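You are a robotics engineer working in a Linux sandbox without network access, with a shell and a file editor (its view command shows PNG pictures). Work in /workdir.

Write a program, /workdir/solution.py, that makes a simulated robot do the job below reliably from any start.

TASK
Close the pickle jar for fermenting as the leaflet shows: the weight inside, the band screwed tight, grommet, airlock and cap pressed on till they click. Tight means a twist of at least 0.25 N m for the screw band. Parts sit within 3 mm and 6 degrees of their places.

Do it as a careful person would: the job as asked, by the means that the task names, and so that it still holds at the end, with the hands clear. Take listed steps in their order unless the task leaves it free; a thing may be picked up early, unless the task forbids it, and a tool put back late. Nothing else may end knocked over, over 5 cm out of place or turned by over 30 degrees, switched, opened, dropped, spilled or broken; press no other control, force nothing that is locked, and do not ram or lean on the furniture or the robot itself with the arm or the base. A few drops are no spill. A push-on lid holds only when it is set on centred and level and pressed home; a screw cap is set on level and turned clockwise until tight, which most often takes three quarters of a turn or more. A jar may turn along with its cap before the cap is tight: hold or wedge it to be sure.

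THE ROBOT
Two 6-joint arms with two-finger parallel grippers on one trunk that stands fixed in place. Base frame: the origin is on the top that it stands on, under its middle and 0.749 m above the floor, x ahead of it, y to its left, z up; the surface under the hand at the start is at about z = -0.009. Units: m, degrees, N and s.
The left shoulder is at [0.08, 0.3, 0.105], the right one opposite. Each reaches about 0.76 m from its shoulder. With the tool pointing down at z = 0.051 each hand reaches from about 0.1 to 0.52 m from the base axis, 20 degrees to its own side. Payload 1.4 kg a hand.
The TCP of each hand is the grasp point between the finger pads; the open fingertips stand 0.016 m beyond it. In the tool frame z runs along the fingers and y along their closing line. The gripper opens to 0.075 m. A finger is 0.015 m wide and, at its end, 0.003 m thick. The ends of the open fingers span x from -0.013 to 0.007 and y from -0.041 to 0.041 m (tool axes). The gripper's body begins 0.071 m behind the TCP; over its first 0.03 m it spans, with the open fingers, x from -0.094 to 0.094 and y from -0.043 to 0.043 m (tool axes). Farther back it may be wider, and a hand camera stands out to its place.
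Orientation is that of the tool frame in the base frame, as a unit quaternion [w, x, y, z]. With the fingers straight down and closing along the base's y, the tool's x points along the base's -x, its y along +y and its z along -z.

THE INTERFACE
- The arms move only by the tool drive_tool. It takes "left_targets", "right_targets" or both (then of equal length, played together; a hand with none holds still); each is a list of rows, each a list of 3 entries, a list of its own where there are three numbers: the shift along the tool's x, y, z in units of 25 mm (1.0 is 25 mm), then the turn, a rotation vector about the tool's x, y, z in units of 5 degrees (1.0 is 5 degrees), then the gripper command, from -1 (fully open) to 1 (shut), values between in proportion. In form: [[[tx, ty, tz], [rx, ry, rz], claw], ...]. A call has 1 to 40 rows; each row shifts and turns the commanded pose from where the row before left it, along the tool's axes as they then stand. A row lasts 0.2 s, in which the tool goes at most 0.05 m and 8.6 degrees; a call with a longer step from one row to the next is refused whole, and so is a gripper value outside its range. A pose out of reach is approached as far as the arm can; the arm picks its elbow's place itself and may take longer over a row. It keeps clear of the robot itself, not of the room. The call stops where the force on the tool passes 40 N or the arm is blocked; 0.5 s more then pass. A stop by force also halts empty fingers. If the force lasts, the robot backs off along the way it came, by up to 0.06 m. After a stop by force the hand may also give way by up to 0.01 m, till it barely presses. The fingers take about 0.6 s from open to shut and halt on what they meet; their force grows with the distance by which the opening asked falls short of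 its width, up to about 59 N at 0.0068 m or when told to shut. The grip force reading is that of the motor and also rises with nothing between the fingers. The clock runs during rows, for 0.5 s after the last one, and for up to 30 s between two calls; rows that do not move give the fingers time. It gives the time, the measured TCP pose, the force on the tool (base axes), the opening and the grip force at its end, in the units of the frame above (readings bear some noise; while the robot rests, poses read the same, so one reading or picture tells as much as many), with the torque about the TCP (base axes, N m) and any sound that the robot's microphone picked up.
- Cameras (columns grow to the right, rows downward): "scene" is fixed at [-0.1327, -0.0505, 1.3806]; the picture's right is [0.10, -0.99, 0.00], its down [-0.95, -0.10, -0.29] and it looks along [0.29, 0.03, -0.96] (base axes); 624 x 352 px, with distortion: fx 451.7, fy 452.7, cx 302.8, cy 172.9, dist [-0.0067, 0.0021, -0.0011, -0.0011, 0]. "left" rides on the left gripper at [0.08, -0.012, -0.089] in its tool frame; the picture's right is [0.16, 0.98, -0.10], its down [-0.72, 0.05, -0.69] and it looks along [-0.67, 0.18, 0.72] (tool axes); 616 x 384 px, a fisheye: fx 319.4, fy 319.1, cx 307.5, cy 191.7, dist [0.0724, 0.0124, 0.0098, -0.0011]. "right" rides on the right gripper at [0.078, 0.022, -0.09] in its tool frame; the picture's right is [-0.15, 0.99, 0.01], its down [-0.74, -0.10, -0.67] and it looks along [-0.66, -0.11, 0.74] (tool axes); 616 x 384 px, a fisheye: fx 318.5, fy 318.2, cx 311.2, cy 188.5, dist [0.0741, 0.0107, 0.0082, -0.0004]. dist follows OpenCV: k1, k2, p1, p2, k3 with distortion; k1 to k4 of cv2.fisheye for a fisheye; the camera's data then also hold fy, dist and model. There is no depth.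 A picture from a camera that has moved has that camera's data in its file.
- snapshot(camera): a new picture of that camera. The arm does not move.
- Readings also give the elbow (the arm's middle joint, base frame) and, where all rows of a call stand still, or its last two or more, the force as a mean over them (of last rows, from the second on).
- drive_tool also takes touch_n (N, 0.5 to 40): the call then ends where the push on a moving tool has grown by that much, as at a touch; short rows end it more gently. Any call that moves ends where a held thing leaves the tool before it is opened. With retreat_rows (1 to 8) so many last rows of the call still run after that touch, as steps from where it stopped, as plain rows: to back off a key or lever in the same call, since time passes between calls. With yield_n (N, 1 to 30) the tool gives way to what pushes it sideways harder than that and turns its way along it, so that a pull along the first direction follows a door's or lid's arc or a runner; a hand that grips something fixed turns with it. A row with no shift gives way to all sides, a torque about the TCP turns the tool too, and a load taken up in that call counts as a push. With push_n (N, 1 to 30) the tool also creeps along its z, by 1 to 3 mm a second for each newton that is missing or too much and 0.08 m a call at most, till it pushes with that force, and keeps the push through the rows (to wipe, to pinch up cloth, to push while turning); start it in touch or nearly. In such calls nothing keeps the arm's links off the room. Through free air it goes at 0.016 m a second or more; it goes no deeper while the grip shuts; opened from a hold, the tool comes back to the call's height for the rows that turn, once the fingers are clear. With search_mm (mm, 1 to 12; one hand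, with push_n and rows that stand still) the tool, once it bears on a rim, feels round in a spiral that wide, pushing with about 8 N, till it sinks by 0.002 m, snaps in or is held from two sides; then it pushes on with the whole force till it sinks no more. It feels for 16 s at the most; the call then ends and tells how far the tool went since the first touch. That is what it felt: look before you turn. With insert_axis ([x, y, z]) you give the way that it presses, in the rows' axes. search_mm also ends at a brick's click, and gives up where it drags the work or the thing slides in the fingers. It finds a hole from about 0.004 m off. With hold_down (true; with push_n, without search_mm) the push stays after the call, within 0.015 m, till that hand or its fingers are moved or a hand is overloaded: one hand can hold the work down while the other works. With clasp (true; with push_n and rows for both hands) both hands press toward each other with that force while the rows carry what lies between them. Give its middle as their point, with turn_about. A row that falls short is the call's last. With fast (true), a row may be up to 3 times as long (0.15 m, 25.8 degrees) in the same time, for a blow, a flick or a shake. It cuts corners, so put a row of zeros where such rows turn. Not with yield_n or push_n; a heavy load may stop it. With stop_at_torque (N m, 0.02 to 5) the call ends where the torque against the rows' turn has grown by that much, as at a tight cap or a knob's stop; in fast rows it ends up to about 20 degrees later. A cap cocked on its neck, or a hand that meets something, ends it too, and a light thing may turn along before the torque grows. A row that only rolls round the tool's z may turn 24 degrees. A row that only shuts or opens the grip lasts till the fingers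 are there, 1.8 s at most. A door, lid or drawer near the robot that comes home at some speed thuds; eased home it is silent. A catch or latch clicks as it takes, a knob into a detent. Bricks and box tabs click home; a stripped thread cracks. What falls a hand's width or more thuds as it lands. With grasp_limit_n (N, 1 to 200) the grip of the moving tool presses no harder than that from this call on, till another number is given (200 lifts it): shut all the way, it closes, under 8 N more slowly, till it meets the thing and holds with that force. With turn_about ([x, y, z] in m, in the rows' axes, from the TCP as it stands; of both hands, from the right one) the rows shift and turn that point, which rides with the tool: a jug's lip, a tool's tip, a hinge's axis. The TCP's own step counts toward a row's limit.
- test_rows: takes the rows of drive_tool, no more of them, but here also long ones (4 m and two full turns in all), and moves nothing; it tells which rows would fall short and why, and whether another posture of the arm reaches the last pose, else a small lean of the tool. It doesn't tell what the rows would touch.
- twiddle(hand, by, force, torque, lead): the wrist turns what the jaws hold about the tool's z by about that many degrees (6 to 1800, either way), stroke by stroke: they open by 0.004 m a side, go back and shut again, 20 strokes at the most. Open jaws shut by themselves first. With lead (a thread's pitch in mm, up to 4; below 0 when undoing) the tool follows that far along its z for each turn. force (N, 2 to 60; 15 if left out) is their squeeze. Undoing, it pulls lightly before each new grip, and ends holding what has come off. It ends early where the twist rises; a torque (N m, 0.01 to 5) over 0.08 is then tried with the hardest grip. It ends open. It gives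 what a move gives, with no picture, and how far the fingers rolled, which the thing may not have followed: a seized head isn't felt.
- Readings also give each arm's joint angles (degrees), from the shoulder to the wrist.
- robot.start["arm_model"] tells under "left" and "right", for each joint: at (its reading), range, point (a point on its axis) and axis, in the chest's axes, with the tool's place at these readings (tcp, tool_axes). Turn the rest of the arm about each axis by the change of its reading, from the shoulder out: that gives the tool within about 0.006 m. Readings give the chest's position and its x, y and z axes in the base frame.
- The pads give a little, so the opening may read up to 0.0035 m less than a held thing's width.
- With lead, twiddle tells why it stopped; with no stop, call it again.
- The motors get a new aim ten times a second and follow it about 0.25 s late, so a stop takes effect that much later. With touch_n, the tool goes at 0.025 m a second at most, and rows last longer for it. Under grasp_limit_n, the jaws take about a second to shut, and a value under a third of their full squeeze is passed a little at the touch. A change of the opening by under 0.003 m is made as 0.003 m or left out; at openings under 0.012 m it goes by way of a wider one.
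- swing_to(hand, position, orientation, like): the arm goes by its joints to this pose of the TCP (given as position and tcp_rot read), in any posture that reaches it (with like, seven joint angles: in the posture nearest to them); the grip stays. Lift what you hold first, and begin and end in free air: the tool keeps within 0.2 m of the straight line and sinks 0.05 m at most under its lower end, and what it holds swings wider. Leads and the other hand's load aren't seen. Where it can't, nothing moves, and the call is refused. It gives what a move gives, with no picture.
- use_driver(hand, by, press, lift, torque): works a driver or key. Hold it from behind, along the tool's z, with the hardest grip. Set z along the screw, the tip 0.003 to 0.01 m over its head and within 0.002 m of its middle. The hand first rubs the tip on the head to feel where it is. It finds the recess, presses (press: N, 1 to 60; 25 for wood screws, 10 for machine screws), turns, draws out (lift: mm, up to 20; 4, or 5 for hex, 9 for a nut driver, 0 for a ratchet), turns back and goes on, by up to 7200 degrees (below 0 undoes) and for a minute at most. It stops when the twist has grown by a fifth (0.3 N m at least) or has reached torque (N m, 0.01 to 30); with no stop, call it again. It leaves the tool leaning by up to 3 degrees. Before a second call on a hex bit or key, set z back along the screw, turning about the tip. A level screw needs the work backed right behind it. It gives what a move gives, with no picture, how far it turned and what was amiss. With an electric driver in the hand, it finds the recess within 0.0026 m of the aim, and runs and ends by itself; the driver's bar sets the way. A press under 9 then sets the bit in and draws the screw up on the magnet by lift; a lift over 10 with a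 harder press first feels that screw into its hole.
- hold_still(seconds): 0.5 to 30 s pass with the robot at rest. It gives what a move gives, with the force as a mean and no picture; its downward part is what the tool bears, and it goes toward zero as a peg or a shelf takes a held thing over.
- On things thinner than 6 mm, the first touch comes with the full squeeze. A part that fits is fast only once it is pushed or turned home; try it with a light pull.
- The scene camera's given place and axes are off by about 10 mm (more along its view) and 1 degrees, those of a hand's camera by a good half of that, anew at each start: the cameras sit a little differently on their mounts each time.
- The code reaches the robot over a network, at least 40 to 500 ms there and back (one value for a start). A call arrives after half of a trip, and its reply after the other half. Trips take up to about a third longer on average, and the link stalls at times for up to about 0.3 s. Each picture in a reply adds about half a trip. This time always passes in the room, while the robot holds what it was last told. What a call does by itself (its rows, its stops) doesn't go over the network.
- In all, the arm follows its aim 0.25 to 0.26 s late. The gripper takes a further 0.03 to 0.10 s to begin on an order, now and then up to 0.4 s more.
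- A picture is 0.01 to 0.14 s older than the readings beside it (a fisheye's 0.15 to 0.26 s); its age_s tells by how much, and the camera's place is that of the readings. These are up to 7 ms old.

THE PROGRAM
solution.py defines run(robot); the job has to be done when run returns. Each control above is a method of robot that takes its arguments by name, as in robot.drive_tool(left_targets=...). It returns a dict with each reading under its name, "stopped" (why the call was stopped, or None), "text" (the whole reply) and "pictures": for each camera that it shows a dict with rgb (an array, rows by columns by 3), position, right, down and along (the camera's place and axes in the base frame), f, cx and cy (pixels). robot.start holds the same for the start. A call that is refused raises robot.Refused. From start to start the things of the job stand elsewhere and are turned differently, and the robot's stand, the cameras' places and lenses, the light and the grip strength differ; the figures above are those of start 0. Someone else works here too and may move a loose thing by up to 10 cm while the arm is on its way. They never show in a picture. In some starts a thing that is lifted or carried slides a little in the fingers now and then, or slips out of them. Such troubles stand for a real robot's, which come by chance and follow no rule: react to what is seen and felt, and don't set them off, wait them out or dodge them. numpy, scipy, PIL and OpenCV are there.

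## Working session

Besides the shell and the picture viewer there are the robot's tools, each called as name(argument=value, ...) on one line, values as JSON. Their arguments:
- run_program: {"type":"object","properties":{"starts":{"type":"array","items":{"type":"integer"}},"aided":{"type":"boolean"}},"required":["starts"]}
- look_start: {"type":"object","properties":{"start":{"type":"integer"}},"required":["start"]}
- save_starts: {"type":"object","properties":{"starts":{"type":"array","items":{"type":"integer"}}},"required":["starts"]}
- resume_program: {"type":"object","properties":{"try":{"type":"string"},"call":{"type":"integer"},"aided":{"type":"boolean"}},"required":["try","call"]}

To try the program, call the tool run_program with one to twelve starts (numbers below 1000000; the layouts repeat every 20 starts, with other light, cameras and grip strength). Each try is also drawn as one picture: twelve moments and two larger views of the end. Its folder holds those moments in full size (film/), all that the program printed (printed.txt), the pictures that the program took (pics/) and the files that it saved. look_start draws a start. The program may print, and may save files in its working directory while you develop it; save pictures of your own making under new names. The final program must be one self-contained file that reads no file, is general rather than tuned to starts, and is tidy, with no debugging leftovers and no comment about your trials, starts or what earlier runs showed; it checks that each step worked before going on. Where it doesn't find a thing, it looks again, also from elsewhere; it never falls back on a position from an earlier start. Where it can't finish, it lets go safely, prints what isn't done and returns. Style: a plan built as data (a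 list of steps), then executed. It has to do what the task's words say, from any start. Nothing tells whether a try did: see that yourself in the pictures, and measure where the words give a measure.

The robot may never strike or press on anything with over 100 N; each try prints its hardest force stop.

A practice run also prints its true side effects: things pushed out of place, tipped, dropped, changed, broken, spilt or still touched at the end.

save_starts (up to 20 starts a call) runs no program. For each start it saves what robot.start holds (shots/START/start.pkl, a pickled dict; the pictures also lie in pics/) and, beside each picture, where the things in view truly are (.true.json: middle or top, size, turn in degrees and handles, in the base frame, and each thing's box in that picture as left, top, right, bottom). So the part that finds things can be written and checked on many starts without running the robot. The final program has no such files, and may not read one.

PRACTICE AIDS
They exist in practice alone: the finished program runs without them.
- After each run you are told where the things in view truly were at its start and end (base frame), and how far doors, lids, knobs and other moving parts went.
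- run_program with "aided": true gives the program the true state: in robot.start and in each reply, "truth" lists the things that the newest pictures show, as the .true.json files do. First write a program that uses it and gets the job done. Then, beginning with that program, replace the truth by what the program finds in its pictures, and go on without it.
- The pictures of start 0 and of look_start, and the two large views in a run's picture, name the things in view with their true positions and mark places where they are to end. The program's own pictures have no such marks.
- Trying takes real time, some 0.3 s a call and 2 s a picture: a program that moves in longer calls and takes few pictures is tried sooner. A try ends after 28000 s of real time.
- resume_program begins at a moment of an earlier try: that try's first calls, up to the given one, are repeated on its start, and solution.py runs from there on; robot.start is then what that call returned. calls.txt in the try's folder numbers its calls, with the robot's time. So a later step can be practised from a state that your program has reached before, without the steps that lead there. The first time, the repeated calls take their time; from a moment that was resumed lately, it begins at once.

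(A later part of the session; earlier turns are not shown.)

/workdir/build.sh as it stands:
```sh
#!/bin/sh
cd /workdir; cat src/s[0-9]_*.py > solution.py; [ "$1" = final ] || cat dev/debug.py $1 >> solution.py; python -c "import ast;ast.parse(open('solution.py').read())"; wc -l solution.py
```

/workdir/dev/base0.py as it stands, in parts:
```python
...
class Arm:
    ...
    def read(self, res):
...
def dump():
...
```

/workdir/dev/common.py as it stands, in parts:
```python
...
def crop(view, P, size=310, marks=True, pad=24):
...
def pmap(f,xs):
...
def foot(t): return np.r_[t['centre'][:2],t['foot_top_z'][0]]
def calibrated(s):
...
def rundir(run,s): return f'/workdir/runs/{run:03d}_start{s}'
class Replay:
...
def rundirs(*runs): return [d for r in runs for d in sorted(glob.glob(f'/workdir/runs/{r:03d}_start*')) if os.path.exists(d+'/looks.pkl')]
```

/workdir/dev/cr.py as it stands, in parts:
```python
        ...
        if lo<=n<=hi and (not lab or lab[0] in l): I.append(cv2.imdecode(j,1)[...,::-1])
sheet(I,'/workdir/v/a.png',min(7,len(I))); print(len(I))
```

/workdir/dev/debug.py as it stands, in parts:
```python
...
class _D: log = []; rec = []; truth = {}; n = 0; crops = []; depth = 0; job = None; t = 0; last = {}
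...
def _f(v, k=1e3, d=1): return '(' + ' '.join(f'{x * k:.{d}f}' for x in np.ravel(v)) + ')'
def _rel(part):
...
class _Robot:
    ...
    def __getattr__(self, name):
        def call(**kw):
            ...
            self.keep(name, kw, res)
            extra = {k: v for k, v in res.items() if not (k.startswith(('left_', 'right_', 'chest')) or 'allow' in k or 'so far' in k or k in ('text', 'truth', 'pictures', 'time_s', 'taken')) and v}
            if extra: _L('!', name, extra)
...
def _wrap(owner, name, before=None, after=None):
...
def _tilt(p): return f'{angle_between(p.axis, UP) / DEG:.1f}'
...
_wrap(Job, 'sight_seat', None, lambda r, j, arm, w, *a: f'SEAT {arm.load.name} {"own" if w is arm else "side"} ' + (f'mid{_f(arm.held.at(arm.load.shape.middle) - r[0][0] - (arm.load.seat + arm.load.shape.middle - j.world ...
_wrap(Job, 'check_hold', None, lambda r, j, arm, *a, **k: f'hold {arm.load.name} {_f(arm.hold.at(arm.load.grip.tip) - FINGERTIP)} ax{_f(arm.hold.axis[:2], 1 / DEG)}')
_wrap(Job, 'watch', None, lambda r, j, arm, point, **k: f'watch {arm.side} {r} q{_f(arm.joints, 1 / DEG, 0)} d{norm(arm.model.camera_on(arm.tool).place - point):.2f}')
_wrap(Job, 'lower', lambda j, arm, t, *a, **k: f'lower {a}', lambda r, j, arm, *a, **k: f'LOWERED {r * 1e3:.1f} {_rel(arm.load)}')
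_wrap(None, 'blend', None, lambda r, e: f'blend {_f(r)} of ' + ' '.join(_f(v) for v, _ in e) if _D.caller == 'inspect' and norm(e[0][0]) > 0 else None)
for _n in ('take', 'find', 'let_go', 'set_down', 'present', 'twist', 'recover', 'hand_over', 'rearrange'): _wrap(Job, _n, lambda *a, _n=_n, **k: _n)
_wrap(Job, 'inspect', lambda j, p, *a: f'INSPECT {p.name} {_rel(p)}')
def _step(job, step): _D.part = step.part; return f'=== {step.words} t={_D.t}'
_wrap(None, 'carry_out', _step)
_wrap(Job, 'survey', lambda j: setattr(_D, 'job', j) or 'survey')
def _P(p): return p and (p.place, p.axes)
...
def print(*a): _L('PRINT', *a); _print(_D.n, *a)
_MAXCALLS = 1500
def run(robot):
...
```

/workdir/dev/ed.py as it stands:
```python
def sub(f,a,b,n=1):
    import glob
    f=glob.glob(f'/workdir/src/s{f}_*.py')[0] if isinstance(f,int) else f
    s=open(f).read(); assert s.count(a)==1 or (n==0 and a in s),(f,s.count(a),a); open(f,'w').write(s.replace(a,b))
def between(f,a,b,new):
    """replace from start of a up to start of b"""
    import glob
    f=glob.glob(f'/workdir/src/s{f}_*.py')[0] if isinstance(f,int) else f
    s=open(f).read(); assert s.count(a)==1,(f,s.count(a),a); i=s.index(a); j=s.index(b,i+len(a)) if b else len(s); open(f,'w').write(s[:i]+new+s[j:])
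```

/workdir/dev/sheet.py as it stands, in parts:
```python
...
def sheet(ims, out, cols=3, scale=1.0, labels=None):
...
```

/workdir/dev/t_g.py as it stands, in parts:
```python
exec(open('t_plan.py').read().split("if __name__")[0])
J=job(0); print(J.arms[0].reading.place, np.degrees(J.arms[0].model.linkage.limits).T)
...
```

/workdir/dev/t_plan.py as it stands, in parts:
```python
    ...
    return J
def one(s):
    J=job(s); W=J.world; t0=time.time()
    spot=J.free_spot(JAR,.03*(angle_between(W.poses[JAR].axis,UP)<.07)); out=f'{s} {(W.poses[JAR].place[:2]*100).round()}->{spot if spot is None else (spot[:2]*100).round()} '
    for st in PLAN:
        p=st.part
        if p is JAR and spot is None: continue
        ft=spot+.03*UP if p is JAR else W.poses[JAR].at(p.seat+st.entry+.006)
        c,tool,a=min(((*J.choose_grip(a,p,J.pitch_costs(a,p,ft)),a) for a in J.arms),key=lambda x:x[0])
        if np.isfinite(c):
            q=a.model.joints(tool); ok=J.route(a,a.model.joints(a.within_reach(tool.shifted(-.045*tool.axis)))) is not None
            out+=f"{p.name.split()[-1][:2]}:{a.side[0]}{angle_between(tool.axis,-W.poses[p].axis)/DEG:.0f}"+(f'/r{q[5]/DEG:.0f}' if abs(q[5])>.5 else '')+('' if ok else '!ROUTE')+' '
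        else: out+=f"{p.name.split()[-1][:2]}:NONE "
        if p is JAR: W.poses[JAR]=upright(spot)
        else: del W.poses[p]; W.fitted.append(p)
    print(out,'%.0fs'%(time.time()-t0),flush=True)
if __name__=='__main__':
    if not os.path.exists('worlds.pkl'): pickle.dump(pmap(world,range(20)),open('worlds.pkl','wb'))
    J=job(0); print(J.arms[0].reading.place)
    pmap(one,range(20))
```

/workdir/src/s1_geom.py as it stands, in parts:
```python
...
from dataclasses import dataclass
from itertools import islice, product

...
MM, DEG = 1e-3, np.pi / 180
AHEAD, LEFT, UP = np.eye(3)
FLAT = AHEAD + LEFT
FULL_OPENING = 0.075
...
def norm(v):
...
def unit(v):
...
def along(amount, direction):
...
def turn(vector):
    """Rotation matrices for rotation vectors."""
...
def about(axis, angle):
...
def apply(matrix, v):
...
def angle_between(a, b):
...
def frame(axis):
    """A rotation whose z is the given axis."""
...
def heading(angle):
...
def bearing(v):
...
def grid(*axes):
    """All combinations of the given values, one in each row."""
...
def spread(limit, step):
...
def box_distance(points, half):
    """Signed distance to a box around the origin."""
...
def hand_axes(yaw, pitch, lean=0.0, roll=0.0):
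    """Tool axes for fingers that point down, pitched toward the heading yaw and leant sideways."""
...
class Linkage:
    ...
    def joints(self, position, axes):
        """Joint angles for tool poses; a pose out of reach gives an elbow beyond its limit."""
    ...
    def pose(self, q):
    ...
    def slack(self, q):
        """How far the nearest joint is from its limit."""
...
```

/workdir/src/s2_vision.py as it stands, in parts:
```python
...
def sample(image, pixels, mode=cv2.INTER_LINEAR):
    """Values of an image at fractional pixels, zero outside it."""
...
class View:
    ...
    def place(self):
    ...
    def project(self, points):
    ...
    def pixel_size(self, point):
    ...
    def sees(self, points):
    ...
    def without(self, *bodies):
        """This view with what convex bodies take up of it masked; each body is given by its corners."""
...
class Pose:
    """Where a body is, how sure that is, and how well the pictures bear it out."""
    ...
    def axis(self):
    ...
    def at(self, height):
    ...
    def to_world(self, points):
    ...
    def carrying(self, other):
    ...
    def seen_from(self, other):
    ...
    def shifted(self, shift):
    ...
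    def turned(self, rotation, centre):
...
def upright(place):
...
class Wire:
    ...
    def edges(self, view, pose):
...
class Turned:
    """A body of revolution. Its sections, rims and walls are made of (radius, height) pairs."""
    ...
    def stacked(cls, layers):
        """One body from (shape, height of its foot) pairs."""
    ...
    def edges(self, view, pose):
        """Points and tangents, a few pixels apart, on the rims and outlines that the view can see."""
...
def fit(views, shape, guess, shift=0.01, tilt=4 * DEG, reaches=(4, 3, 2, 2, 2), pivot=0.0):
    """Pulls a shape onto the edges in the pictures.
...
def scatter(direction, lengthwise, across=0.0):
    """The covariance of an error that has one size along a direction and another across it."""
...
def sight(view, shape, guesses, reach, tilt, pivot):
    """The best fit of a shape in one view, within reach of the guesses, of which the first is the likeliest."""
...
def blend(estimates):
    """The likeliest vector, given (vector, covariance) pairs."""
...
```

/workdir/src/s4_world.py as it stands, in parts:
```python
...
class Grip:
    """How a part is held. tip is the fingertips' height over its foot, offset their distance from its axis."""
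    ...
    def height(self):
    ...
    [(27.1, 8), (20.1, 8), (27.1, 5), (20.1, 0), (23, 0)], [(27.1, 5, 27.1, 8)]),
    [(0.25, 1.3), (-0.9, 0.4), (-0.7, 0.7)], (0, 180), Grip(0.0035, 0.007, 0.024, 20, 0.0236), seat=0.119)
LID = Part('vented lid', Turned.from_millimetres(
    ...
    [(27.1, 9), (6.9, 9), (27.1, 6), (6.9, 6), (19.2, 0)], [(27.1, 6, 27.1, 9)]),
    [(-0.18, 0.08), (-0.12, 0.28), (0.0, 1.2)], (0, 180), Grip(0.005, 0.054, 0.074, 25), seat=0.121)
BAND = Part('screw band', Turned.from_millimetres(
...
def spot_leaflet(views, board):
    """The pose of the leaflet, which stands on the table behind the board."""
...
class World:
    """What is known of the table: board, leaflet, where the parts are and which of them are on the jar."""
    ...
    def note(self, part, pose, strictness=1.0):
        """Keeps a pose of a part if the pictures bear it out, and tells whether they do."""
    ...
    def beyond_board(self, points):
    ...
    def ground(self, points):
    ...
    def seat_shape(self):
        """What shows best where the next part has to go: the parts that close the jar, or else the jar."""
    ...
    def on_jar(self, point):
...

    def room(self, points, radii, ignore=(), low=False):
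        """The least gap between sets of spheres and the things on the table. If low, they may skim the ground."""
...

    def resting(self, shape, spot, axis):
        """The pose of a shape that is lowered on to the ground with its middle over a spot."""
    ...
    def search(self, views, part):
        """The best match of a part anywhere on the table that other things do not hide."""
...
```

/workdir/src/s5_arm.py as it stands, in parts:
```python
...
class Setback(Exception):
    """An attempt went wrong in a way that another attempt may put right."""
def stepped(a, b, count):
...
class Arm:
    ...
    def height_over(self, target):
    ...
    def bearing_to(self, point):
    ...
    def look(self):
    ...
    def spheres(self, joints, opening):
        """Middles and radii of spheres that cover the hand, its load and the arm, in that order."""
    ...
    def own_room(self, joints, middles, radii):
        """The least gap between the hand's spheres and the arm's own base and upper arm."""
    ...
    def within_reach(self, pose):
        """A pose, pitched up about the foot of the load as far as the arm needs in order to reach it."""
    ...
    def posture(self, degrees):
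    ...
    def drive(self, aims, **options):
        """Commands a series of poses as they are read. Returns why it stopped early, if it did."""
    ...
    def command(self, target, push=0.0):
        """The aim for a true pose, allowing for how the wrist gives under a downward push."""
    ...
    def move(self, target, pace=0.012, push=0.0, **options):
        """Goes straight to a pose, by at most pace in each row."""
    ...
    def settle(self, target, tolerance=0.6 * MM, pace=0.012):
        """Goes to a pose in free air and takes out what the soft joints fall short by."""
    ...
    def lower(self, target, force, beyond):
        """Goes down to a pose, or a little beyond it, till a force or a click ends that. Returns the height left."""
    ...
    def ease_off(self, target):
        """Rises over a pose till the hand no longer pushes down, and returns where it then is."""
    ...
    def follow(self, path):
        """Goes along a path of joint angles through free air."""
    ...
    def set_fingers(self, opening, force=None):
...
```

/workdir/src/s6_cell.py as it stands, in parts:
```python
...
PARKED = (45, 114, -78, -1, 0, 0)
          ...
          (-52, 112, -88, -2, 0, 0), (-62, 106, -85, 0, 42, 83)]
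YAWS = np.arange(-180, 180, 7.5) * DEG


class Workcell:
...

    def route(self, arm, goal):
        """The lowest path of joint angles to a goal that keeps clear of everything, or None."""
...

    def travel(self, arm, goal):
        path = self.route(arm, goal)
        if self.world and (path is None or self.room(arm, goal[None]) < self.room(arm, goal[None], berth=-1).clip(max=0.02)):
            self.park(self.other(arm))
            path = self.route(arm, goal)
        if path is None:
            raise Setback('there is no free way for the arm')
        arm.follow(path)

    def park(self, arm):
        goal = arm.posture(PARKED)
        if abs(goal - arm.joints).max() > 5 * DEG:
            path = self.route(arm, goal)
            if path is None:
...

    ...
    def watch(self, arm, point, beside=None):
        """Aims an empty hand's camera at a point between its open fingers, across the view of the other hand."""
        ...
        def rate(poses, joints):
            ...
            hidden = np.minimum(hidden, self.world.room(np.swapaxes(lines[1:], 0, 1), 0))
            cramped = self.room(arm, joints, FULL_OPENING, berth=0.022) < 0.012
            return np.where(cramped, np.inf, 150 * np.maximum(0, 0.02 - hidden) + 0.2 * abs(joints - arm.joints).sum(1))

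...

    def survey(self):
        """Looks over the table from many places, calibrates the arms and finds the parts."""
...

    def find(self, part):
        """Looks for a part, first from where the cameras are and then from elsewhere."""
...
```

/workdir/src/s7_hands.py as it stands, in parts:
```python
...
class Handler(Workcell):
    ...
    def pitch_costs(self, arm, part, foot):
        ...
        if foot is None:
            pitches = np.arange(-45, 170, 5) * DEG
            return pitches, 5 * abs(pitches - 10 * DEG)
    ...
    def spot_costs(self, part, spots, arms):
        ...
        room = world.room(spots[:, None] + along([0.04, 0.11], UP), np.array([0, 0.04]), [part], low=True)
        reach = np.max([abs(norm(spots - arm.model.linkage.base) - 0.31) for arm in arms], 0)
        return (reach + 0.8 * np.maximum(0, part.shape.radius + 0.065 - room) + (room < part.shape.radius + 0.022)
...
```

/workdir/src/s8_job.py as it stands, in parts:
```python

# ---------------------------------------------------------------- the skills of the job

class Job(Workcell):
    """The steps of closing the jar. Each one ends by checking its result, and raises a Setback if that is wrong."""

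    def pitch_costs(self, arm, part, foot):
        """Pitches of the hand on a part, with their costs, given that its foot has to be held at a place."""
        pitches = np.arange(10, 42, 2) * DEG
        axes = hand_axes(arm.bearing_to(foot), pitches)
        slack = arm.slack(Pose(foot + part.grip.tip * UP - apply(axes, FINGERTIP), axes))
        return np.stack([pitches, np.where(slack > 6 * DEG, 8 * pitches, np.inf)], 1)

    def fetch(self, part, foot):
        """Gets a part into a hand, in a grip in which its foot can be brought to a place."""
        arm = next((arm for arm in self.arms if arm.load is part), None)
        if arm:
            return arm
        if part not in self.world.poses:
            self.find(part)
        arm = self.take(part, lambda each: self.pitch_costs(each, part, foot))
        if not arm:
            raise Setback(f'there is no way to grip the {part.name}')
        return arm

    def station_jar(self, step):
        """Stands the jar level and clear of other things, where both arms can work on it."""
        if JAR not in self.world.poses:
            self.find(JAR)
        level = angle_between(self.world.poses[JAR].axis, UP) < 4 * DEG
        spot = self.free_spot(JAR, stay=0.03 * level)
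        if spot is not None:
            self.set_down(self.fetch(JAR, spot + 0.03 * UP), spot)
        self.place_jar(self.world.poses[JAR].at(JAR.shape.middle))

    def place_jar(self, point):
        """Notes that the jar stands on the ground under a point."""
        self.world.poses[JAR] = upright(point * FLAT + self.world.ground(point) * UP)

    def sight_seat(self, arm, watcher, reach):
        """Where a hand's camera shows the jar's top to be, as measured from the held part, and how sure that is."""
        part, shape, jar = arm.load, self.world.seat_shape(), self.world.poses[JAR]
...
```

```bash
cd /workdir/dev && python - <<'E'
from ed import *
between(6,'    def room(self','    def route(','''    def room(self, arm, joints, opening=None, ignore=(), low=False, alone=False):
        """The least gap that an arm leaves at each of several postures; if alone, once the other arm is parked."""
        middles, radii = arm.spheres(joints, max(arm.width, arm.opening) if opening is None else opening)
        other = self.other(arm)
        others, other_radii = other.spheres(other.posture(PARKED) if alone else other.joints, other.width)
        between = [((cdist(points, others) - other_radii).min(1) - radii).min() - BERTH for points in middles]
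        return np.min([self.world.room(middles, radii, ignore, low), arm.own_room(joints, middles, radii), between], 0)

''')
between(6,'    def travel(self','    def park(','''    def travel(self, arm, goal):
        """Moves an arm to a posture, parking the other one first if it is in the way."""
        if self.world and self.room(arm, goal[None]) < min(0.012, self.room(arm, goal[None], alone=True)):
            self.park(self.other(arm))
        path = self.route(arm, goal)
        if path is None:
            self.park(self.other(arm))
            path = self.route(arm, goal)
        if path is None:
            raise Setback('there is no free way for the arm')
        arm.follow(path)

''')
sub(6,"FULL_OPENING, berth=0.022) < 0.012","FULL_OPENING) < 0.014")
sub(6,"YAWS = np.arange(-180, 180, 7.5) * DEG\n","YAWS = np.arange(-180, 180, 7.5) * DEG\nBERTH = 0.02  # what the robot wants kept free between its arms\n")
sub(7,"berth=-1","alone=True",0)
open('../src/s8_job.py','w').write('''

# ---------------------------------------------------------------- the skills of the job

THREAD_LEAD = 3.8 * MM / (2 * np.pi)
TIGHT = 0.33  # newton metres: the twist that is asked for, and a margin for the wrist's friction
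PRESS = 30  # newtons
TAPS = [(0, 0), (1, 0), (-1, 0), (0, 1), (0, -1), (2, 0), (-2, 0), (1, 1), (-1, -1), (1, -1), (-1, 1)]


class Job(Handler):
    """The steps of closing the jar. Each one ends by checking its result, and raises a Setback if that is wrong."""

    def station_jar(self, _=None, leeway=0.03):
        """Sees to it that the jar stands level and clear of other things, where both arms can work on it."""
        if JAR not in self.world.poses:
            self.find(JAR)
        jar, spot = self.world.poses[JAR], self.free_spot(JAR, self.arms)
        here, there = self.spot_costs(JAR, np.array([jar.place, spot]), self.arms)
        if here > there + leeway or angle_between(jar.axis, UP) > 4 * DEG:
            self.set_down(self.fetch(JAR, spot + 0.03 * UP))
        self.place_jar(self.world.poses[JAR].at(JAR.shape.middle))

    def place_jar(self, point):
        """Notes that the jar stands on the ground under a point."""
        self.world.poses[JAR] = upright(point * FLAT + self.world.ground(point) * UP)

    def sight_seat(self, arm, watcher, reach):
        """Where a hand's camera shows the jar's top to be, as measured from the held part, and how sure that is."""
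        part, shape, jar = arm.load, self.world.seat_shape(), self.world.poses[JAR]
        view = self.look(watcher).without(*hand_bodies(arm.tool, arm.width))
        if watcher is arm:
            self.check_hold(arm, view)
        seat = sight(view.without(arm.held.to_world(part.shape.hull)), shape, [jar], reach, 0.3 * DEG, shape.height)
        top, shown = seat.at(shape.height), seat.support > (0.25 if RING in self.world.fitted else JAR.proof)
        if watcher is arm and not shown:
            del self.world.poses[JAR]
            raise Setback('the jar is not where it was')
        if watcher is arm:
            return [(top, seat.doubt[:3, :3] + scatter(unit(top - view.eye), 1.5 * MM))]
        held = sight(view, part.shape, [arm.held.shifted(top - jar.at(shape.height))], 5 * MM, 2 * part.grip.play, 0.0)
        if shown and held.support > part.proof:
            return [(top + arm.held.place - held.place, (seat.doubt + held.doubt)[:3, :3])]
        return []

    def over_seat(self, arm, height):
        return self.holding_at(arm, upright(self.world.poses[JAR].at(arm.load.seat + height)))

    def present(self, step):
        """Fetches a step's part and holds it level and centred just over its seat. Returns the arm."""
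        part, world = step.part, self.world
        if JAR not in world.poses:
            self.station_jar(leeway=0.12)
        arm = self.fetch(part, world.poses[JAR].at(part.seat + step.entry + 6 * MM))
        self.travel(arm, arm.model.joints(arm.within_reach(self.over_seat(arm, step.entry + 0.025))))
        self.place_jar(blend(self.sight_seat(arm, arm, 0.015)))
        sightings = [(world.poses[JAR].at(world.seat_shape().height), scatter(UP, 1.5 * MM, 2 * MM))]
        arm.move(self.over_seat(arm, step.entry + 0.012))
        watched = self.watch(self.other(arm), world.poses[JAR].at(part.seat + step.entry), beside=arm)
        for _ in range(3):
            arm.settle(self.over_seat(arm, step.entry + 7 * MM), MM)
            for watcher in [arm, self.other(arm)][:1 + watched]:
                sightings += self.sight_seat(arm, watcher, 7 * MM)
            self.place_jar(blend(sightings))
            if norm((arm.held.place - world.poses[JAR].place) * FLAT) < 1.5 * MM:
                break
        return arm

    def inspect(self, part):
        """Tells by both hands' cameras whether a part sits in its place on the jar, and notes where it is."""
        world, jar = self.world, self.world.poses[JAR]
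        layer, below = Turned.stacked([(part.shape, part.seat)]), world.seat_shape()
        sections = layer.sections + below.sections
        layer, below = (Turned(sections, shape.rims, shape.walls) for shape in (layer, below))
        middle, gaps, tilts = layer.middle, [], []
        for arm in sorted(self.arms, key=lambda each: norm(each.tool.place - jar.at(layer.height))):
            if self.watch(arm, jar.at(layer.height)):
                view = self.look(arm)
                seen = sight(view, layer, [jar], 6 * MM, 3 * DEG, middle)
                seat = fit([view], below, upright(seen.at(middle) - middle * UP), 2 * MM, 0.4 * DEG, pivot=middle)
                if seen.support > part.proof:
                    gaps.append((seen.at(middle) - seat.at(middle), (seen.doubt + seat.doubt)[:3, :3]))
                    tilts.append((np.cross(UP, seen.axis), seen.doubt[3:, 3:]))
        if not gaps:
            return False
        seated = upright(jar.at(part.seat))
        world.poses[part] = seated.turned(turn(blend(tilts)), jar.at(middle)).shifted(blend(gaps))
        return norm(blend(gaps)) < 3 * MM and norm(blend(tilts)) < 5 * DEG

    def accept(self, part):
        self.world.poses.pop(part, None)
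        self.world.fitted.append(part)

    def seek(self, arm, step, doubtful=False):
        """Lowers the held part into its seat; where it bears on the rim, tries again a little to the side.

        If doubtful, only a rim that was felt counts, and not its expected height. Returns the pose that was aimed for.
        """
        centred, rim, heights = self.over_seat(arm, step.release), step.entry - step.release, {}

        def tap(offset):
            target = centred.shifted(about(UP, arm.bearing_to(centred.place)) @ [*offset, 0] * MM)
            clear = max([rim, *heights.values()]) + 3 * MM
            if heights:
                arm.move(arm.tool.shifted((clear - arm.height_over(target)) * UP))
            arm.settle(target.shifted(clear * UP), 0.5 * MM)
            heights[offset] = arm.lower(target, 5, MM)
            return target

        for offset in TAPS:
            target = tap(offset)
            sunk = max([-np.inf if doubtful else rim, *heights.values()]) - 2.5 * MM
            if not arm.clicked and heights[offset] >= sunk > min(heights.values()):
                offset = min(heights, key=heights.get)
                target = tap(offset)
            if arm.clicked or heights[offset] < sunk:
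                return target
        if doubtful:
            return self.seek(arm, step)
        raise Setback(f'the {step.part.name} does not go in')

    def lay_in(self, step):
        part, world = step.part, self.world
        if not (part in world.poses and world.on_jar(world.poses[part].place) and self.inspect(part)):
            arm = self.present(step)
            self.let_go(arm, self.seek(arm, step))
            if not self.inspect(part):
                raise Setback(f'the {part.name} does not sit in its place')
        self.accept(part)

    def press_in(self, step):
        part, arm = step.part, self.present(step)
        for doubtful in (False, True):
            target = self.seek(arm, step, doubtful)
            if arm.clicked or angle_between(target.axis, -UP) > 42 * DEG:
                break
            arm.set_fingers(0.0, 50)
            arm.lower(target, PRESS, 0.016)
            if arm.clicked:
                break
            arm.ease_off(target)
        self.let_go(arm, target)
        if not arm.clicked and part is not AIRLOCK:
            self.push_home(arm, part, target)
        if not arm.clicked:
            raise Setback(f'the {part.name} did not click')
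        self.inspect(part)
        self.accept(part)

    def push_home(self, arm, part, target):
        """Presses with the fingertips on the top of a part that was let go at a pose."""
        top = target.shifted(self.world.poses[part].at(part.shape.height) - target.to_world(FINGERTIP))
        arm.move(top.shifted(0.016 * UP))
        arm.set_fingers(0.45 * part.grip.width)
        arm.settle(top.shifted(8 * MM * UP), MM)
        arm.lower(top, PRESS, 0.018)
        arm.move(arm.ease_off(top).shifted(0.025 * UP))

    def screw_on(self, step):
        arm = self.present(step)
        grip = self.seek(arm, step)
        self.park(self.other(arm))
        self.twist(arm, grip, -20 * DEG, 6)
        tight, strokes = False, 0
        while not tight and strokes < 14:
            grip, sweep = self.regrip_band(arm, grip, -1)
            strokes += 1
            if self.twist(arm, grip, sweep + 10 * DEG, 22, stop_at_torque=TIGHT) or arm.moment[2] > 0.7 * TIGHT:
                self.twist(arm, arm.ease_off(self.as_turned(arm, grip)), -10 * DEG, 27)
                tight = arm.moment[2] > TIGHT
        self.let_go(arm, self.as_turned(arm, grip))
        self.place_jar(self.world.poses[BAND].place)
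        if tight and self.inspect(BAND):
            return self.accept(BAND)
        self.park(self.other(arm))
        self.travel(arm, arm.model.joints(arm.within_reach(grip.shifted(0.03 * UP))))
        for _ in range(min(strokes, 7) + 1):
            grip, sweep = self.regrip_band(arm, grip, 1)
            self.twist(arm, grip, sweep, 27 if tight else 8)
            tight = False
        self.let_go(arm, self.as_turned(arm, grip))
        raise Setback('the band did not screw down tight and level')

    def as_turned(self, arm, grip):
        """A grip on the band, turned about the band's axis as far as the hand has got."""
        angle = bearing(arm.tool.axes[:, 1]) - bearing(grip.axes[:, 1])
        return grip.turned(about(UP, angle), grip.to_world(PINCH))

    def regrip_band(self, arm, grip, sense):
        """Takes the band anew, for as long a turn as the arm can make in a sense. Returns that grip and turn."""
        if arm.load:
            arm.ease_off(self.as_turned(arm, grip))
            self.world.poses[BAND], arm.load = upright(arm.held.place), None
        arm.set_fingers(FULL_OPENING)
        view, felt = self.look(arm), self.world.poses[BAND]
        seen = sight(view, BAND.shape, [felt], 6 * MM, 2 * DEG, BAND.grip.height)
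        if seen.support < BAND.proof:
            raise Setback('the band is not where it was')
        centre = blend([(seen.at(BAND.grip.height), seen.doubt[:3, :3]), (felt.at(BAND.grip.height), np.eye(3) * 2e-6)])
        yaws = sense * spread(60, 5) * DEG
        axes = hand_axes(arm.bearing_to(centre) + yaws, angle_between(grip.axis, -UP))
        tools = Pose(centre - apply(axes, PINCH), axes)
        room = self.room(arm, arm.model.joints(tools), FULL_OPENING, [JAR, BAND])
        usable = (arm.slack(tools) > 4 * DEG) & (room > 5 * MM)
        stretch = max(np.split(np.arange(len(yaws)), np.flatnonzero(~usable)), key=len)[1:]
        if len(stretch) < 6:
            raise Setback('there is no room to turn the band')
        arm.settle(tools[stretch[0]], MM)
        arm.set_fingers(0.0, BAND.grip.force)
        del self.world.poses[BAND]
        arm.load, arm.hold = BAND, upright(centre - BAND.grip.height * UP).seen_from(tools[stretch[0]])
        return tools[stretch[0]], yaws[stretch[-1]] - yaws[stretch[0]]

    def twist(self, arm, grip, angle, push, **options):
        """Turns the held band, pressing the jar down so that it cannot turn along. Tells whether that was stopped."""
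        depth, centre = 0.0, grip.to_world(PINCH)
        while arm.force[2] < push and depth < 0.03:
            depth += np.clip((push + 2 - arm.force[2]) / 3000, 1.5 * MM, 6 * MM)
            arm.move(grip.shifted(-depth * UP), push=min(push, 2000 * depth))
        aims = [arm.command(grip.turned(about(UP, each), centre).shifted((THREAD_LEAD * each - depth) * UP), push)
                for each in stepped(0, angle, int(abs(angle) / (3 * DEG)) + 1)]
        return arm.drive(aims + aims[-1:] * 2, **options)

    def recover(self):
        """Draws both hands back from whatever they were doing, and notes where a lost part will have landed."""
        for arm in self.arms:
            if arm.load and arm.width < 0.4 * arm.load.grip.width:
                part, spot, arm.load = arm.load, arm.held.at(arm.load.shape.middle), None
                if self.world.on_jar(spot):
                    self.world.poses[part] = upright(self.world.poses[JAR].at(part.seat + 4 * MM))
            with suppress(Setback):
                if not arm.load and arm.opening < arm.width - 2 * MM:
                    arm.set_fingers(arm.width + 0.012)
                if self.world and self.room(arm, arm.joints[None]) < 0.01:
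                    arm.move(arm.tool.shifted(0.035 * UP))

    def withdraw(self):
        """Sets down whatever is still held, and takes both hands clear."""
        for arm in self.arms * 2:
            try:
                if arm.load:
                    self.set_down(arm)
                self.park(arm)
            except Setback:
                self.recover()


# ---------------------------------------------------------------- the plan

@dataclass(frozen=True)
class Step:
    """entry and release are heights over the part's seat: where it clears what it goes into, and where it is let go."""
    words: str
    skill: object
    part: Part = None
    entry: float = 0.0
    release: float = 0.0


ATTEMPTS = 5
PLAN = [
    Step('look over the table', Job.survey),
    Step('stand the jar where both hands reach it', Job.station_jar, JAR),
    Step('lay the weight into the jar', Job.lay_in, WEIGHT, entry=0.026),
    Step('lay the sealing ring on the rim', Job.lay_in, RING, entry=0.005, release=0.001),
    Step('lay the lid on the ring', Job.lay_in, LID, entry=0.006, release=0.001),
    Step('screw the band tight', Job.screw_on, BAND, entry=0.018, release=0.007),
    Step('press the grommet into the lid', Job.press_in, GROMMET, entry=0.006),
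    Step('press the airlock into the grommet', Job.press_in, AIRLOCK, entry=0.013),
    Step('put the float into the airlock', Job.lay_in, FLOAT, entry=0.035, release=0.016),
    Step('press the cap on the airlock', Job.press_in, CAP, entry=0.009),
]


def carry_out(job, step):
    for _ in range(ATTEMPTS):
        try:
            step.skill(job, step)
            return True
        except Setback as setback:
            print(f'Setback: {setback}.')
            job.recover()
    return False


def run(robot):
    job, steps = Job(robot), list(PLAN)
    while steps and carry_out(job, steps[0]):
        steps.pop(0)
    job.withdraw()
    print('Not done: ' + '; '.join(step.words for step in steps) if steps else 'The jar is closed.')
''')
sub(6,"    def survey(self):","    def survey(self, _):")
sub(1,"from itertools import islice, product","from itertools import product")
# debug
sub('debug.py',"arm.hold.at(arm.load.grip.tip) - FINGERTIP","arm.hold.at(arm.load.grip.height) - PINCH")
sub('debug.py',"_wrap(Job, 'lower', lambda j, arm, t, *a, **k: f'lower {a}', lambda r, j, arm, *a, **k:","_wrap(Arm, 'lower', lambda arm, t, *a, **k: f'lower {a}', lambda r, arm, *a, **k:")
sub('debug.py',"'hand_over', 'rearrange')","'push_home', 'rearrange')")
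sub('debug.py',"lambda j: setattr","lambda j, s: setattr")
sub('debug.py',"_wrap(Job, 'inspect', lambda j, p, *a: f'INSPECT {p.name} {_rel(p)}')","_wrap(Job, 'inspect', lambda j, p: 'inspect', lambda r, j, p: f'INSPECT {p.name} {r} ' + (f'me{_f(j.world.poses[p].at(p.shape.middle) - j.world.poses[JAR].at(p.seat + p.shape.middle))} t{_tilt(j.world.poses[p])} ' if p in j.world.poses else '') + _rel(p))")
sub('debug.py',"def _step(job, step): _D.part = step.part;","_wrap(Job, 'weigh_height', None, lambda r, j, p, h, d: f'weigh {h * 1e3:.1f} -> {_f(j.world.poses[p].place)}')\ndef _step(job, step): _D.job = job; _D.part = step.part;")
sub('debug.py',"or 'so far' in k","or 'so far' in k or k.startswith('stopped in')")
sub('debug.py',"_MAXCALLS = 1500","_MAXCALLS = 1100")
open('t_plan.py','w').write(open('t_plan.py').read().split('def one(s):')[0] if False else '') if False else None
s=open('t_plan.py').read(); s=s[:s.index('def one(s):')]+'''def one(s):
    J=job(s); W=J.world; t0=time.time(); out=[f'{s}']
    def take(p,foot=None):
        c,tool,a=min(((*J.choose_grip(a,p,foot),a) for a in J.arms),key=lambda x:x[0]); nm=p.name.split()[-1][:2]
        if not np.isfinite(c): out.append(nm+':NONE'); return None
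        q=a.model.joints(tool); ok=J.route(a,a.model.joints(a.within_reach(tool.shifted(-.045*tool.axis)))) is not None
        h=W.poses.pop(p).seen_from(tool); a.load=p; a.hold=Pose(h.place,frame(h.axis)); a.width=p.grip.width
        out.append(f"{nm}:{a.side[0]}{np.arctan2(-h.axis[0],-h.axis[2])/DEG:.0f}"+(f'/c{c:.0f}' if c>7 else '')+('' if ok else '!ROUTE')); return a
    J.take=take; J.travel=lambda a,g: J.route(a,g) is None and out.append('!ROUTE2')
    for a in J.arms: a.settle=a.lower=lambda *x:0
    def let_go(a,t):
        P=t.carrying(a.hold); out.append(f'->{(P.place[:2]*100).round()}t{angle_between(P.axis,UP)/DEG:.0f}'.replace('.','')); W.poses[a.load]=W.resting(a.load.shape,P.place,UP); a.load=None
    J.let_go=let_go
    try:
        out.append(str((W.poses[JAR].place[:2]*100).round()).replace('.','')); J.station_jar()
        for st in PLAN[2:]:
            a=J.fetch(st.part,W.poses[JAR].at(st.part.seat+st.entry+.006)); a.load=None; W.fitted.append(st.part)
    except Setback as e: out.append('SETBACK '+str(e))
    print(*out,'%.0fs'%(time.time()-t0),flush=True)
if __name__=='__main__':
    if not os.path.exists('worlds.pkl'): pickle.dump(pmap(world,range(20)),open('worlds.pkl','wb'))
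    pmap(one,[int(a) for a in sys.argv[1:]] or range(20))
'''
open('t_plan.py','w').write(s)
E
cd /workdir && ./build.sh && cd dev && time python t_plan.py
```

```text
1902 solution.py
1 [31 10] ja:l12 ->[25 -0]t0 we:l12 ri:l10 li:l12 ba:l12 gr:r22 ai:r16 fl:r24 ca:r20 3s
0 [30 16] ja:l12 ->[ 15 -11]t0 we:NONE we:l0 ->[35 19]t0 we:l12 ri:r10 li:l12 ba:l12 gr:NONE gr:NONE ja:r10 ->[24 -0]t0 gr:r26/c8 ai:l14 fl:l22 ca:l18 6s
2 [35  4] ja:l10 ->[16 -0]t0 we:l10 ri:l10 li:l10 ba:l34 gr:r10 ai:r12 fl:r20 ca:r16 3s
3 [20 13] ja:l12 ->[29  0]t0 we:l12 ri:l10 li:r24 ba:l12 gr:r30 ai:r16 fl:r22 ca:r20 4s
4 [15  6] ja:l10 ->[19  0]t0 we:l10 ri:l10 li:r10 ba:l10 gr:l10 ai:r14 fl:NONE fl:NONE ja:r10 ->[19 -0]t0 fl:NONE fl:NONE ja:r10 ->[19 -0]t0 fl:NONE fl:NONE ja:r10 ->[19 -0]t0 SETBACK there is no good grip on the airlock float 5s
5 [34  7] ja:l10 ->[23 -3]t0 we:l12 ri:l10 li:NONE li:l-25 ->[35 19]t6 li:l12 ba:l24 gr:r30 ai:r14 fl:l24 ca:r18 4s
6 [41  5] ja:l20 ->[37  0]t0 we:l22 ri:r14 li:l22 ba:l22 gr:r34 ai:r20 fl:r26 ca:r24 3s
7 [41 19] ja:l10 ->[22 -0]t0 we:l10 ri:l10 li:NONE li:l-25 ->[37 30]t6 li:l10 ba:r28 gr:l10 ai:l16 fl:r24 ca:r20 4s
8 [ 30 -18] ja:r10 ->[16 -3]t0 we:l10 ri:l10 li:r10 ba:l16 gr:l10 ai:r10 fl:r18 ca:r14 4s
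9 [18 18] ja:l14 ->[29 -0]t0 we:r32/c7 ri:r10 li:r28 ba:l16 gr:l16 ai:r18 fl:r24 ca:r22 3s
10 [22  4] we:NONE we:l0 ->[35 19]t0 we:l10 ri:l14 li:l10 ba:l10 gr:r24 ai:l12 fl:l22 ca:l22 4s
11 [ 23 -18] ja:r14 ->[23  5]t0 we:r30/c9!ROUTE ri:l10 li:l10 ba:l10 gr:r32 ai:l16 fl:l24 ca:l20 4s
12 [30 -9] ja:r10 ->[15  0]t0 we:l10 ri:l10 li:l10 ba:l10 gr:l26 ai:r14 fl:r22 ca:r20 3s
14 [28  7] ja:l10 ->[29 -0]t0 we:r22 ri:l10 li:l10 ba:l22 gr:r10 ai:r16 fl:r22 ca:r20 4s
13 [28 16] ja:l10 ->[19 13]t0 we:r24 ri:l10 li:NONE li:l-45/c9 ->[35 19]t27 li:l10 ba:l10 gr:l10 ai:l14 fl:l24 ca:l20 5s
16 [40  4] ja:l12 ->[16  2]t0 we:l10 ri:l10 li:l10 ba:l10 gr:r10 ai:r16 fl:l22 ca:r20 3s
15 [ 27 -15] ja:r10 ->[16  5]t0 we:l10 ri:l10 li:l10 ba:l10 gr:r10 ai:r14 fl:r20 ca:r18 4s
17 [28 -4] ja:r10 ->[16 -0]t0 we:r10 ri:NONE ri:NONE ba:l10 ->[37 30]t0 ri:NONE ri:NONE ja:l10 ->[16  0]t0 ri:NONE ri:NONE ja:l10 ->[16  0]t0 SETBACK there is no good grip on the sealing ring 3s
18 [44 13] ja:l12 ->[15  9]t0 we:l10 ri:l10 li:r10 ba:l10 gr:l10 ai:r16 fl:l24 ca:r20 4s
19 [20 -5] we:l12 ri:l12 li:l12 ba:l12 gr:l12 ai:r16 fl:l26 ca:r22 3s
real	0m46.471s
user	1m23.352s
sys	0m2.898s
```

```bash
cd /workdir/dev && cat > t_x.py <<'E'
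exec(open('t_plan.py').read().split("if __name__")[0])
I=[]
for s,p in ((4,FLOAT),(17,RING),(13,LID),(11,WEIGHT)):
    J=job(s); W=J.world; P=W.poses[p]; M,V,T,b,G=calibrated(s)
    print(s,p.name,P.place*1e3,P.axis,T[p.name.split()[-1]], W.beyond_board(P.place)*1e3)
    V=sorted([v for v in V[1:11] if v.sees(P.place[None])>0.5],key=lambda v:v.pixel_size(P.place))[:2]
    for v in V: I.append(crop(v,p.shape.edges(v,P)[0],pad=90,marks=False))
print(np.degrees(J.arms[0].model.linkage.limits).T,np.degrees(J.arms[1].model.linkage.limits).T, J.arms[0].model.linkage.lengths,J.arms[0].model.linkage.shoulder,J.arms[0].model.linkage.wrist*1e3)
sheet(I,'/workdir/v/a.png',4)
E
python t_x.py
```

```text
4 airlock float [  -5.56 -116.18    5.81] [-0.87  0.49 -0.02] {'name': 'airlock float', 'centre': [-0.018, -0.113, 0.004], 'size': [0.021, 0.021, 0.03], 'yaw': 61.0, 'tilt': 90, 'foot_top_z': [-0.008, 0.016]} 15.411416850966086
17 sealing ring [234.   225.78  13.24] [-0.03 -0.41 -0.91] {'name': 'sealing ring', 'centre': [0.235, 0.223, 0.006], 'size': [0.053, 0.053, 0.008], 'yaw': 113.0, 'tilt': 25, 'foot_top_z': [-0.013, 0.024]} 19.028561869278647
13 vented lid [138.58 211.88   7.65] [-0.  0.  1.] {'name': 'vented lid', 'centre': [0.147, 0.208, 0.012], 'size': [0.053, 0.054, 0.009], 'yaw': -129.0, 'tilt': 0, 'foot_top_z': [0.007, 0.016]} -3.922237878462437
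11 glass weight [150.85  24.29  10.66] [ 0.02 -0.02  1.  ] {'name': 'glass weight', 'centre': [0.143, 0.023, 0.025], 'size': [0.043, 0.043, 0.023], 'yaw': 96.0, 'tilt': 0, 'foot_top_z': [0.013, 0.036]} -15.052266367350992
[[-172.    -26.99 -160.25  -10.76  -87.   -117.  ]
 [ 147.    177.01   10.75  163.24   87.    117.  ]] [[-146.99  -27.   -160.24  -10.76  -87.   -117.  ]
 [ 172.01  177.     10.76  163.24   87.    117.  ]] [0.26 0.25 0.07] [0.02 0.1 ] [ -43.97    0.01 -166.33]
```

View /workdir/v/a.png

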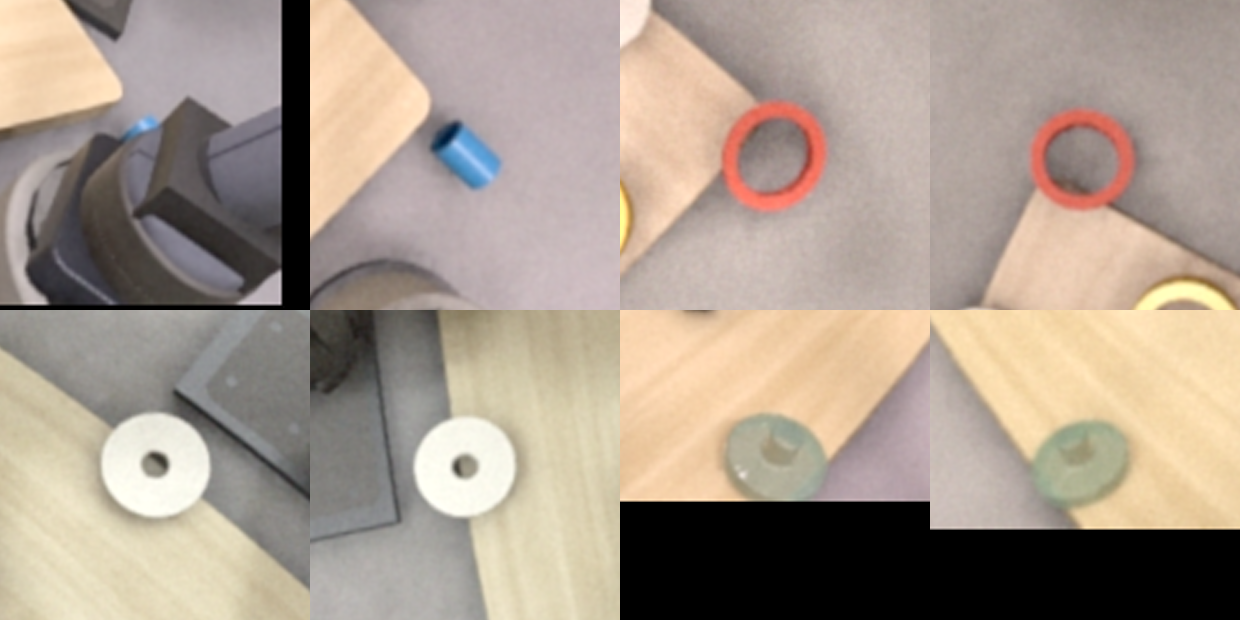

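```bash
cd /workdir/dev && python - <<'E'
from ed import *
sub(4,"(0, 180), Grip(0.0035","(0,), Grip(0.0035"); sub(4,"(0, 180), Grip(0.005","(0,), Grip(0.005")
sub(7,"np.arange(-45, 170, 5)","np.arange(-130, 170, 5)")
sub(7,"linkage.base) - 0.31)","linkage.base) - 0.35)")
sub(8,"leeway=0.03","leeway=0.04")
E
rm worlds.pkl; python t_plan.py; cat > t_x.py <<'E'
exec(open('t_plan.py').read().split("if __name__")[0])
J=job(4); W=J.world; p=FLOAT; P=W.poses[p]; a=J.arms[1]
yp=grid(YAWS,np.arange(-180,180,5)*DEG); axes=frame(P.axis)@hand_axes(*yp.T); tools=Pose(P.at(p.grip.height)-apply(axes,PINCH),axes)
q=a.model.joints(tools); ok=(a.model.linkage.slack(q)>0)&(tools.axis[:,2]<-.5); q=q[ok]; yp=yp[ok]
m,r=a.spheres(q,p.grip.opening); w=W.room(m,r,[p],True); o=a.own_room(q,m,r)
for i in np.argsort(-np.minimum(w,o))[:12]: print(yp[i]/DEG,(q[i]/DEG).round(),round(w[i]*1e3),round(o[i]*1e3))
E
python t_x.py
```

```text
multiprocessing.pool.RemoteTraceback: 
"""
Traceback (most recent call last):
  File "/workdir/dev/t_plan.py", line 9, in world
    return [(x.place,x.axes) for x in [W.board,W.leaflet]+[W.poses[p] for p in PARTS]]
                                                           ~~~~~~~^^^
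KeyError: Part(name='vented lid', shape=<__main__.Turned object at 0x7fc9e8124180>, colour=[(-0.18, 0.08), (-0.12, 0.28), (0.0, 1.2)], rests=(0,), grip=Grip(tip=0.005, width=0.054, opening=0.074, force=25, offset=0.0), seat=0.121, proof=0.3)
"""

The above exception was the direct cause of the following exception:

Traceback (most recent call last):
  File "/workdir/dev/t_plan.py", line 35, in <module>
    if not os.path.exists('worlds.pkl'): pickle.dump(pmap(world,range(20)),open('worlds.pkl','wb'))
                                                     ~~~~^^^^^^^^^^^^^^^^^
  File "<string>", line 25, in pmap
KeyError: Part(name='vented lid', shape=<__main__.Turned object at 0x7fc9e7e92550>, colour=[(-0.18, 0.08), (-0.12, 0.28), (0.0, 1.2)], rests=(0,), grip=Grip(tip=0.005, width=0.054, opening=0.074, force=25, offset=0.0), seat=0.121, proof=0.3)
Traceback (most recent call last):
  File "/workdir/dev/t_x.py", line 2, in <module>
    J=job(4); W=J.world; p=FLOAT; P=W.poses[p]; a=J.arms[1]
  File "<string>", line 13, in job
FileNotFoundError: [Errno 2] No such file or directory: 'worlds.pkl'
```

```bash
cd /workdir/dev && cat > t_det.py <<'E'
exec(open('common.py').read())
def scene(k):
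    """views, world, truth (in my frame) for a survey"""
    if isinstance(k,int):
        M,V,T,b,G=calibrated(k); V=V[:11]; W=World.__new__(World); W.board=b; W.table=b.place[2]-.015
        for v in V: anchor(v,b)
        balance_colours(V,b); f=f'cache/leaf{k}.pkl'
        if not os.path.exists(f): L=spot_leaflet(V,b); pickle.dump((L.place,L.axes),open(f,'wb'))
        W.leaflet=Pose(*pickle.load(open(f,'rb'))); name=str(k)
    else:
        R=Replay(k); first=next(l for l in R.looks if l['world']); V=[]; name=R.name
        for l in [l for l in R.looks if not l['world']][-11:]:
            l=dict(l,scene=first['scene'],arms={h:dict(a,errors=first['arms'][h]['errors'],cast=first['arms'][h]['cast']) for h,a in l['arms'].items()}); V.append(R.at(l))
        T=V[-1].T; R.at(first); W=R.job.world; b=W.board; tb=T['board']
        for v in V: anchor(v,b)
        d=np.round((bearing(b.axes[:,0])-tb['yaw']*DEG)/np.pi)*np.pi
        G=b.carrying(Pose(np.zeros(3),np.eye(3)).seen_from(Pose(foot(tb)+.015*UP,about(UP,tb['yaw']*DEG+d))))
    W.poses={}; W.fitted=[]
    return name,V,W,{p:(G.to_world(np.array(T[p.name.split()[-1]]['centre'])),T[p.name.split()[-1]]['tilt']) for p in PARTS if p.name.split()[-1] in T}
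def one(k):
    name,V,W,T=scene(k); out=[name]; m=W.match; t0=time.process_time(); res={}
    for p in PARTS:
        F=[]; W.match=lambda *a:F.append(m(*a)) or F[-1]
        P=W.search(V,p); ok=W.note(p,P); c,t=T[p]; e=(P.at(p.shape.middle)-c)*1e3; dt=angle_between(P.axis,UP)/DEG-t
        good=[(i,f.support) for i,f in enumerate(F) if norm(f.at(p.shape.middle)-c)<.012]; bad=max([f.support for f in F if norm(f.at(p.shape.middle)-c)>=.012],default=0)
        res[p.name]=(e,P.support,bad)
        if not ok or norm(e)>7 or abs(dt)>8 or bad>p.proof*.8 or P.support<1.3*p.proof: out.append(f"\n   {p.name} {ok} s{P.support:.2f} e{e.round()} t{t} dt{dt:.0f} good{[(i,round(float(s),2)) for i,s in good]} bad{bad:.2f}")
    if len(out)>1: print(*out,flush=True)
    return res
if __name__=='__main__':
    os.makedirs('cache',exist_ok=True)
    K=[k for a in sys.argv[1:] for k in (range(20) if a=='old' else [rundir(*map(int,a.split(':')))] if ':' in a else rundirs(int(a)))]
    R=pmap(one,K)
    for p in PARTS: print(p.name,np.median([r[p.name][0] for r in R],0),'s',np.percentile([r[p.name][1] for r in R],[0,10,50]),'bad',np.percentile([r[p.name][2] for r in R],[50,90,100]))
E
time python t_det.py old 16
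```

```text
3 
   vented lid False s0.08 e[-144. -155.   -3.] t0 dt4 good[] bad0.08
7 
   airlock cap True s0.36 e[-2. -2.  2.] t37 dt-34 good[(0, 0.34), (2, 0.36)] bad0.15
8 
   airlock True s0.28 e[ 2. -1. -3.] t0 dt1 good[(0, 0.28)] bad0.18
9 
   vented lid True s0.39 e[-1. -1. -3.] t0 dt1 good[(2, 0.39)] bad0.07
11 
   airlock True s0.17 e[ 0. -0. -3.] t0 dt1 good[(0, 0.17)] bad0.01
17 
   vented lid False s0.11 e[ 222. -357.   -3.] t0 dt2 good[] bad0.11
016:3 
   vented lid False s0.06 e[-139. -156.    7.] t0 dt25 good[] bad0.06
jar [-0.88 -0.41  0.11] s [0.18 0.2  0.31] bad [0.   0.05 0.06]
screw band [-0.09  0.35 -0.63] s [0.43 0.49 0.58] bad [0.01 0.03 0.06]
vented lid [-0.54  0.26  0.08] s [0.06 0.19 0.65] bad [0.06 0.09 0.11]
sealing ring [ 0.03  0.6  -0.81] s [0.48 0.5  0.66] bad [0.17 0.21 0.21]
airlock cap [ 0.3  -0.56 -0.41] s [0.36 0.54 0.63] bad [0.02 0.12 0.17]
airlock float [-0.61 -0.28 -0.66] s [0.27 0.43 0.59] bad [0.   0.01 0.02]
glass weight [-0.31  0.19 -0.77] s [0.19 0.26 0.38] bad [0.01 0.05 0.09]
grommet [-0.7  -0.2  -2.34] s [0.29 0.35 0.5 ] bad [0.03 0.09 0.15]
airlock [ 0.49 -0.24 -0.4 ] s [0.17 0.22 0.3 ] bad [0.03 0.08 0.18]
real	3m43.343s
user	7m9.106s
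sys	0m4.531s
```

```bash
cd /workdir/dev && cat > t_x.py <<'E'
exec(open('t_det.py').read().split("if __name__")[0])
def f(k):
    name,V,W,T=scene(k); c=T[LID][0]; sp=grid(spread(.3,.01),spread(.19,.01),[0]); by=box_distance(sp[:,:2],BOARD_SIZE[:2]/2)
    out=[]
    for P in (c+.004*UP+.017*heading(np.arange(8)*.8),W.board.to_world(sp[by<-.01]),W.board.to_world(sp[by>.015]-.015*UP)):
        out.append(np.median(np.vstack([sample(v.tones,v.project(P[v.without(*v.arms).sees(P)>.9]))-v.source.cast for v in V]),0))
    print(name,*out,flush=True)
pmap(f,list(range(20))+rundirs(16))
E
python t_x.py
```

```text
1 [-0.07  0.07  0.4 ] [ 0.03 -0.21  0.16] [-0.03  0.2  -0.16]
0 [-0.1   0.04  0.24] [ 0.07 -0.11  0.18] [-0.07  0.11 -0.17]
2 [-0.05  0.04  0.33] [ 0.04 -0.14  0.23] [-0.04  0.14 -0.23]
3 [-0.04  0.06  0.38] [ 0.05 -0.09  0.23] [-0.05  0.08 -0.23]
4 [-0.04  0.06  0.51] [ 0.05 -0.13  0.23] [-0.05  0.13 -0.23]
5 [-0.06  0.04  0.32] [ 0.05 -0.13  0.32] [-0.05  0.13 -0.32]
6 [-0.04  0.1   0.56] [ 0.04 -0.12  0.28] [-0.04  0.12 -0.29]
7 [-0.    0.08  0.11] [ 0.06 -0.13  0.22] [-0.06  0.13 -0.22]
8 [-0.01  0.11  0.35] [ 0.04 -0.15  0.21] [-0.04  0.15 -0.21]
9 [-0.02  0.07  0.61] [ 0.05 -0.08  0.23] [-0.04  0.07 -0.24]
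10 [-0.06  0.15  0.21] [ 0.04 -0.15  0.2 ] [-0.04  0.15 -0.2 ]
11 [-0.04  0.03  0.47] [ 0.04 -0.14  0.16] [-0.04  0.14 -0.15]
12 [-0.04  0.08  0.34] [ 0.04 -0.08  0.2 ] [-0.04  0.08 -0.2 ]
13 [-0.04  0.07  0.48] [ 0.02 -0.1   0.2 ] [-0.02  0.1  -0.19]
15 [0.01 0.14 0.37] [ 0.04 -0.11  0.23] [-0.04  0.11 -0.23]
14 [-0.03  0.11  0.51] [ 0.06 -0.15  0.26] [-0.06  0.15 -0.25]
16 [-0.05  0.09  0.49] [ 0.08 -0.11  0.29] [-0.08  0.1  -0.3 ]
17 [-0.05  0.06  0.32] [ 0.05 -0.08  0.22] [-0.05  0.08 -0.22]
18 [-0.08  0.03  0.29] [ 0.06 -0.13  0.21] [-0.06  0.13 -0.21]
19 [-0.08  0.    0.45] [ 0.04 -0.09  0.2 ] [-0.04  0.08 -0.2 ]
016:1 [-0.07  0.07  0.41] [ 0.03 -0.21  0.16] [-0.03  0.2  -0.16]
016:14 [-0.03  0.11  0.5 ] [ 0.06 -0.15  0.26] [-0.06  0.15 -0.26]
016:19 [-0.08  0.    0.51] [ 0.04 -0.09  0.21] [-0.04  0.08 -0.21]
016:3 [-0.04  0.06  0.38] [ 0.05 -0.09  0.23] [-0.05  0.08 -0.23]
```

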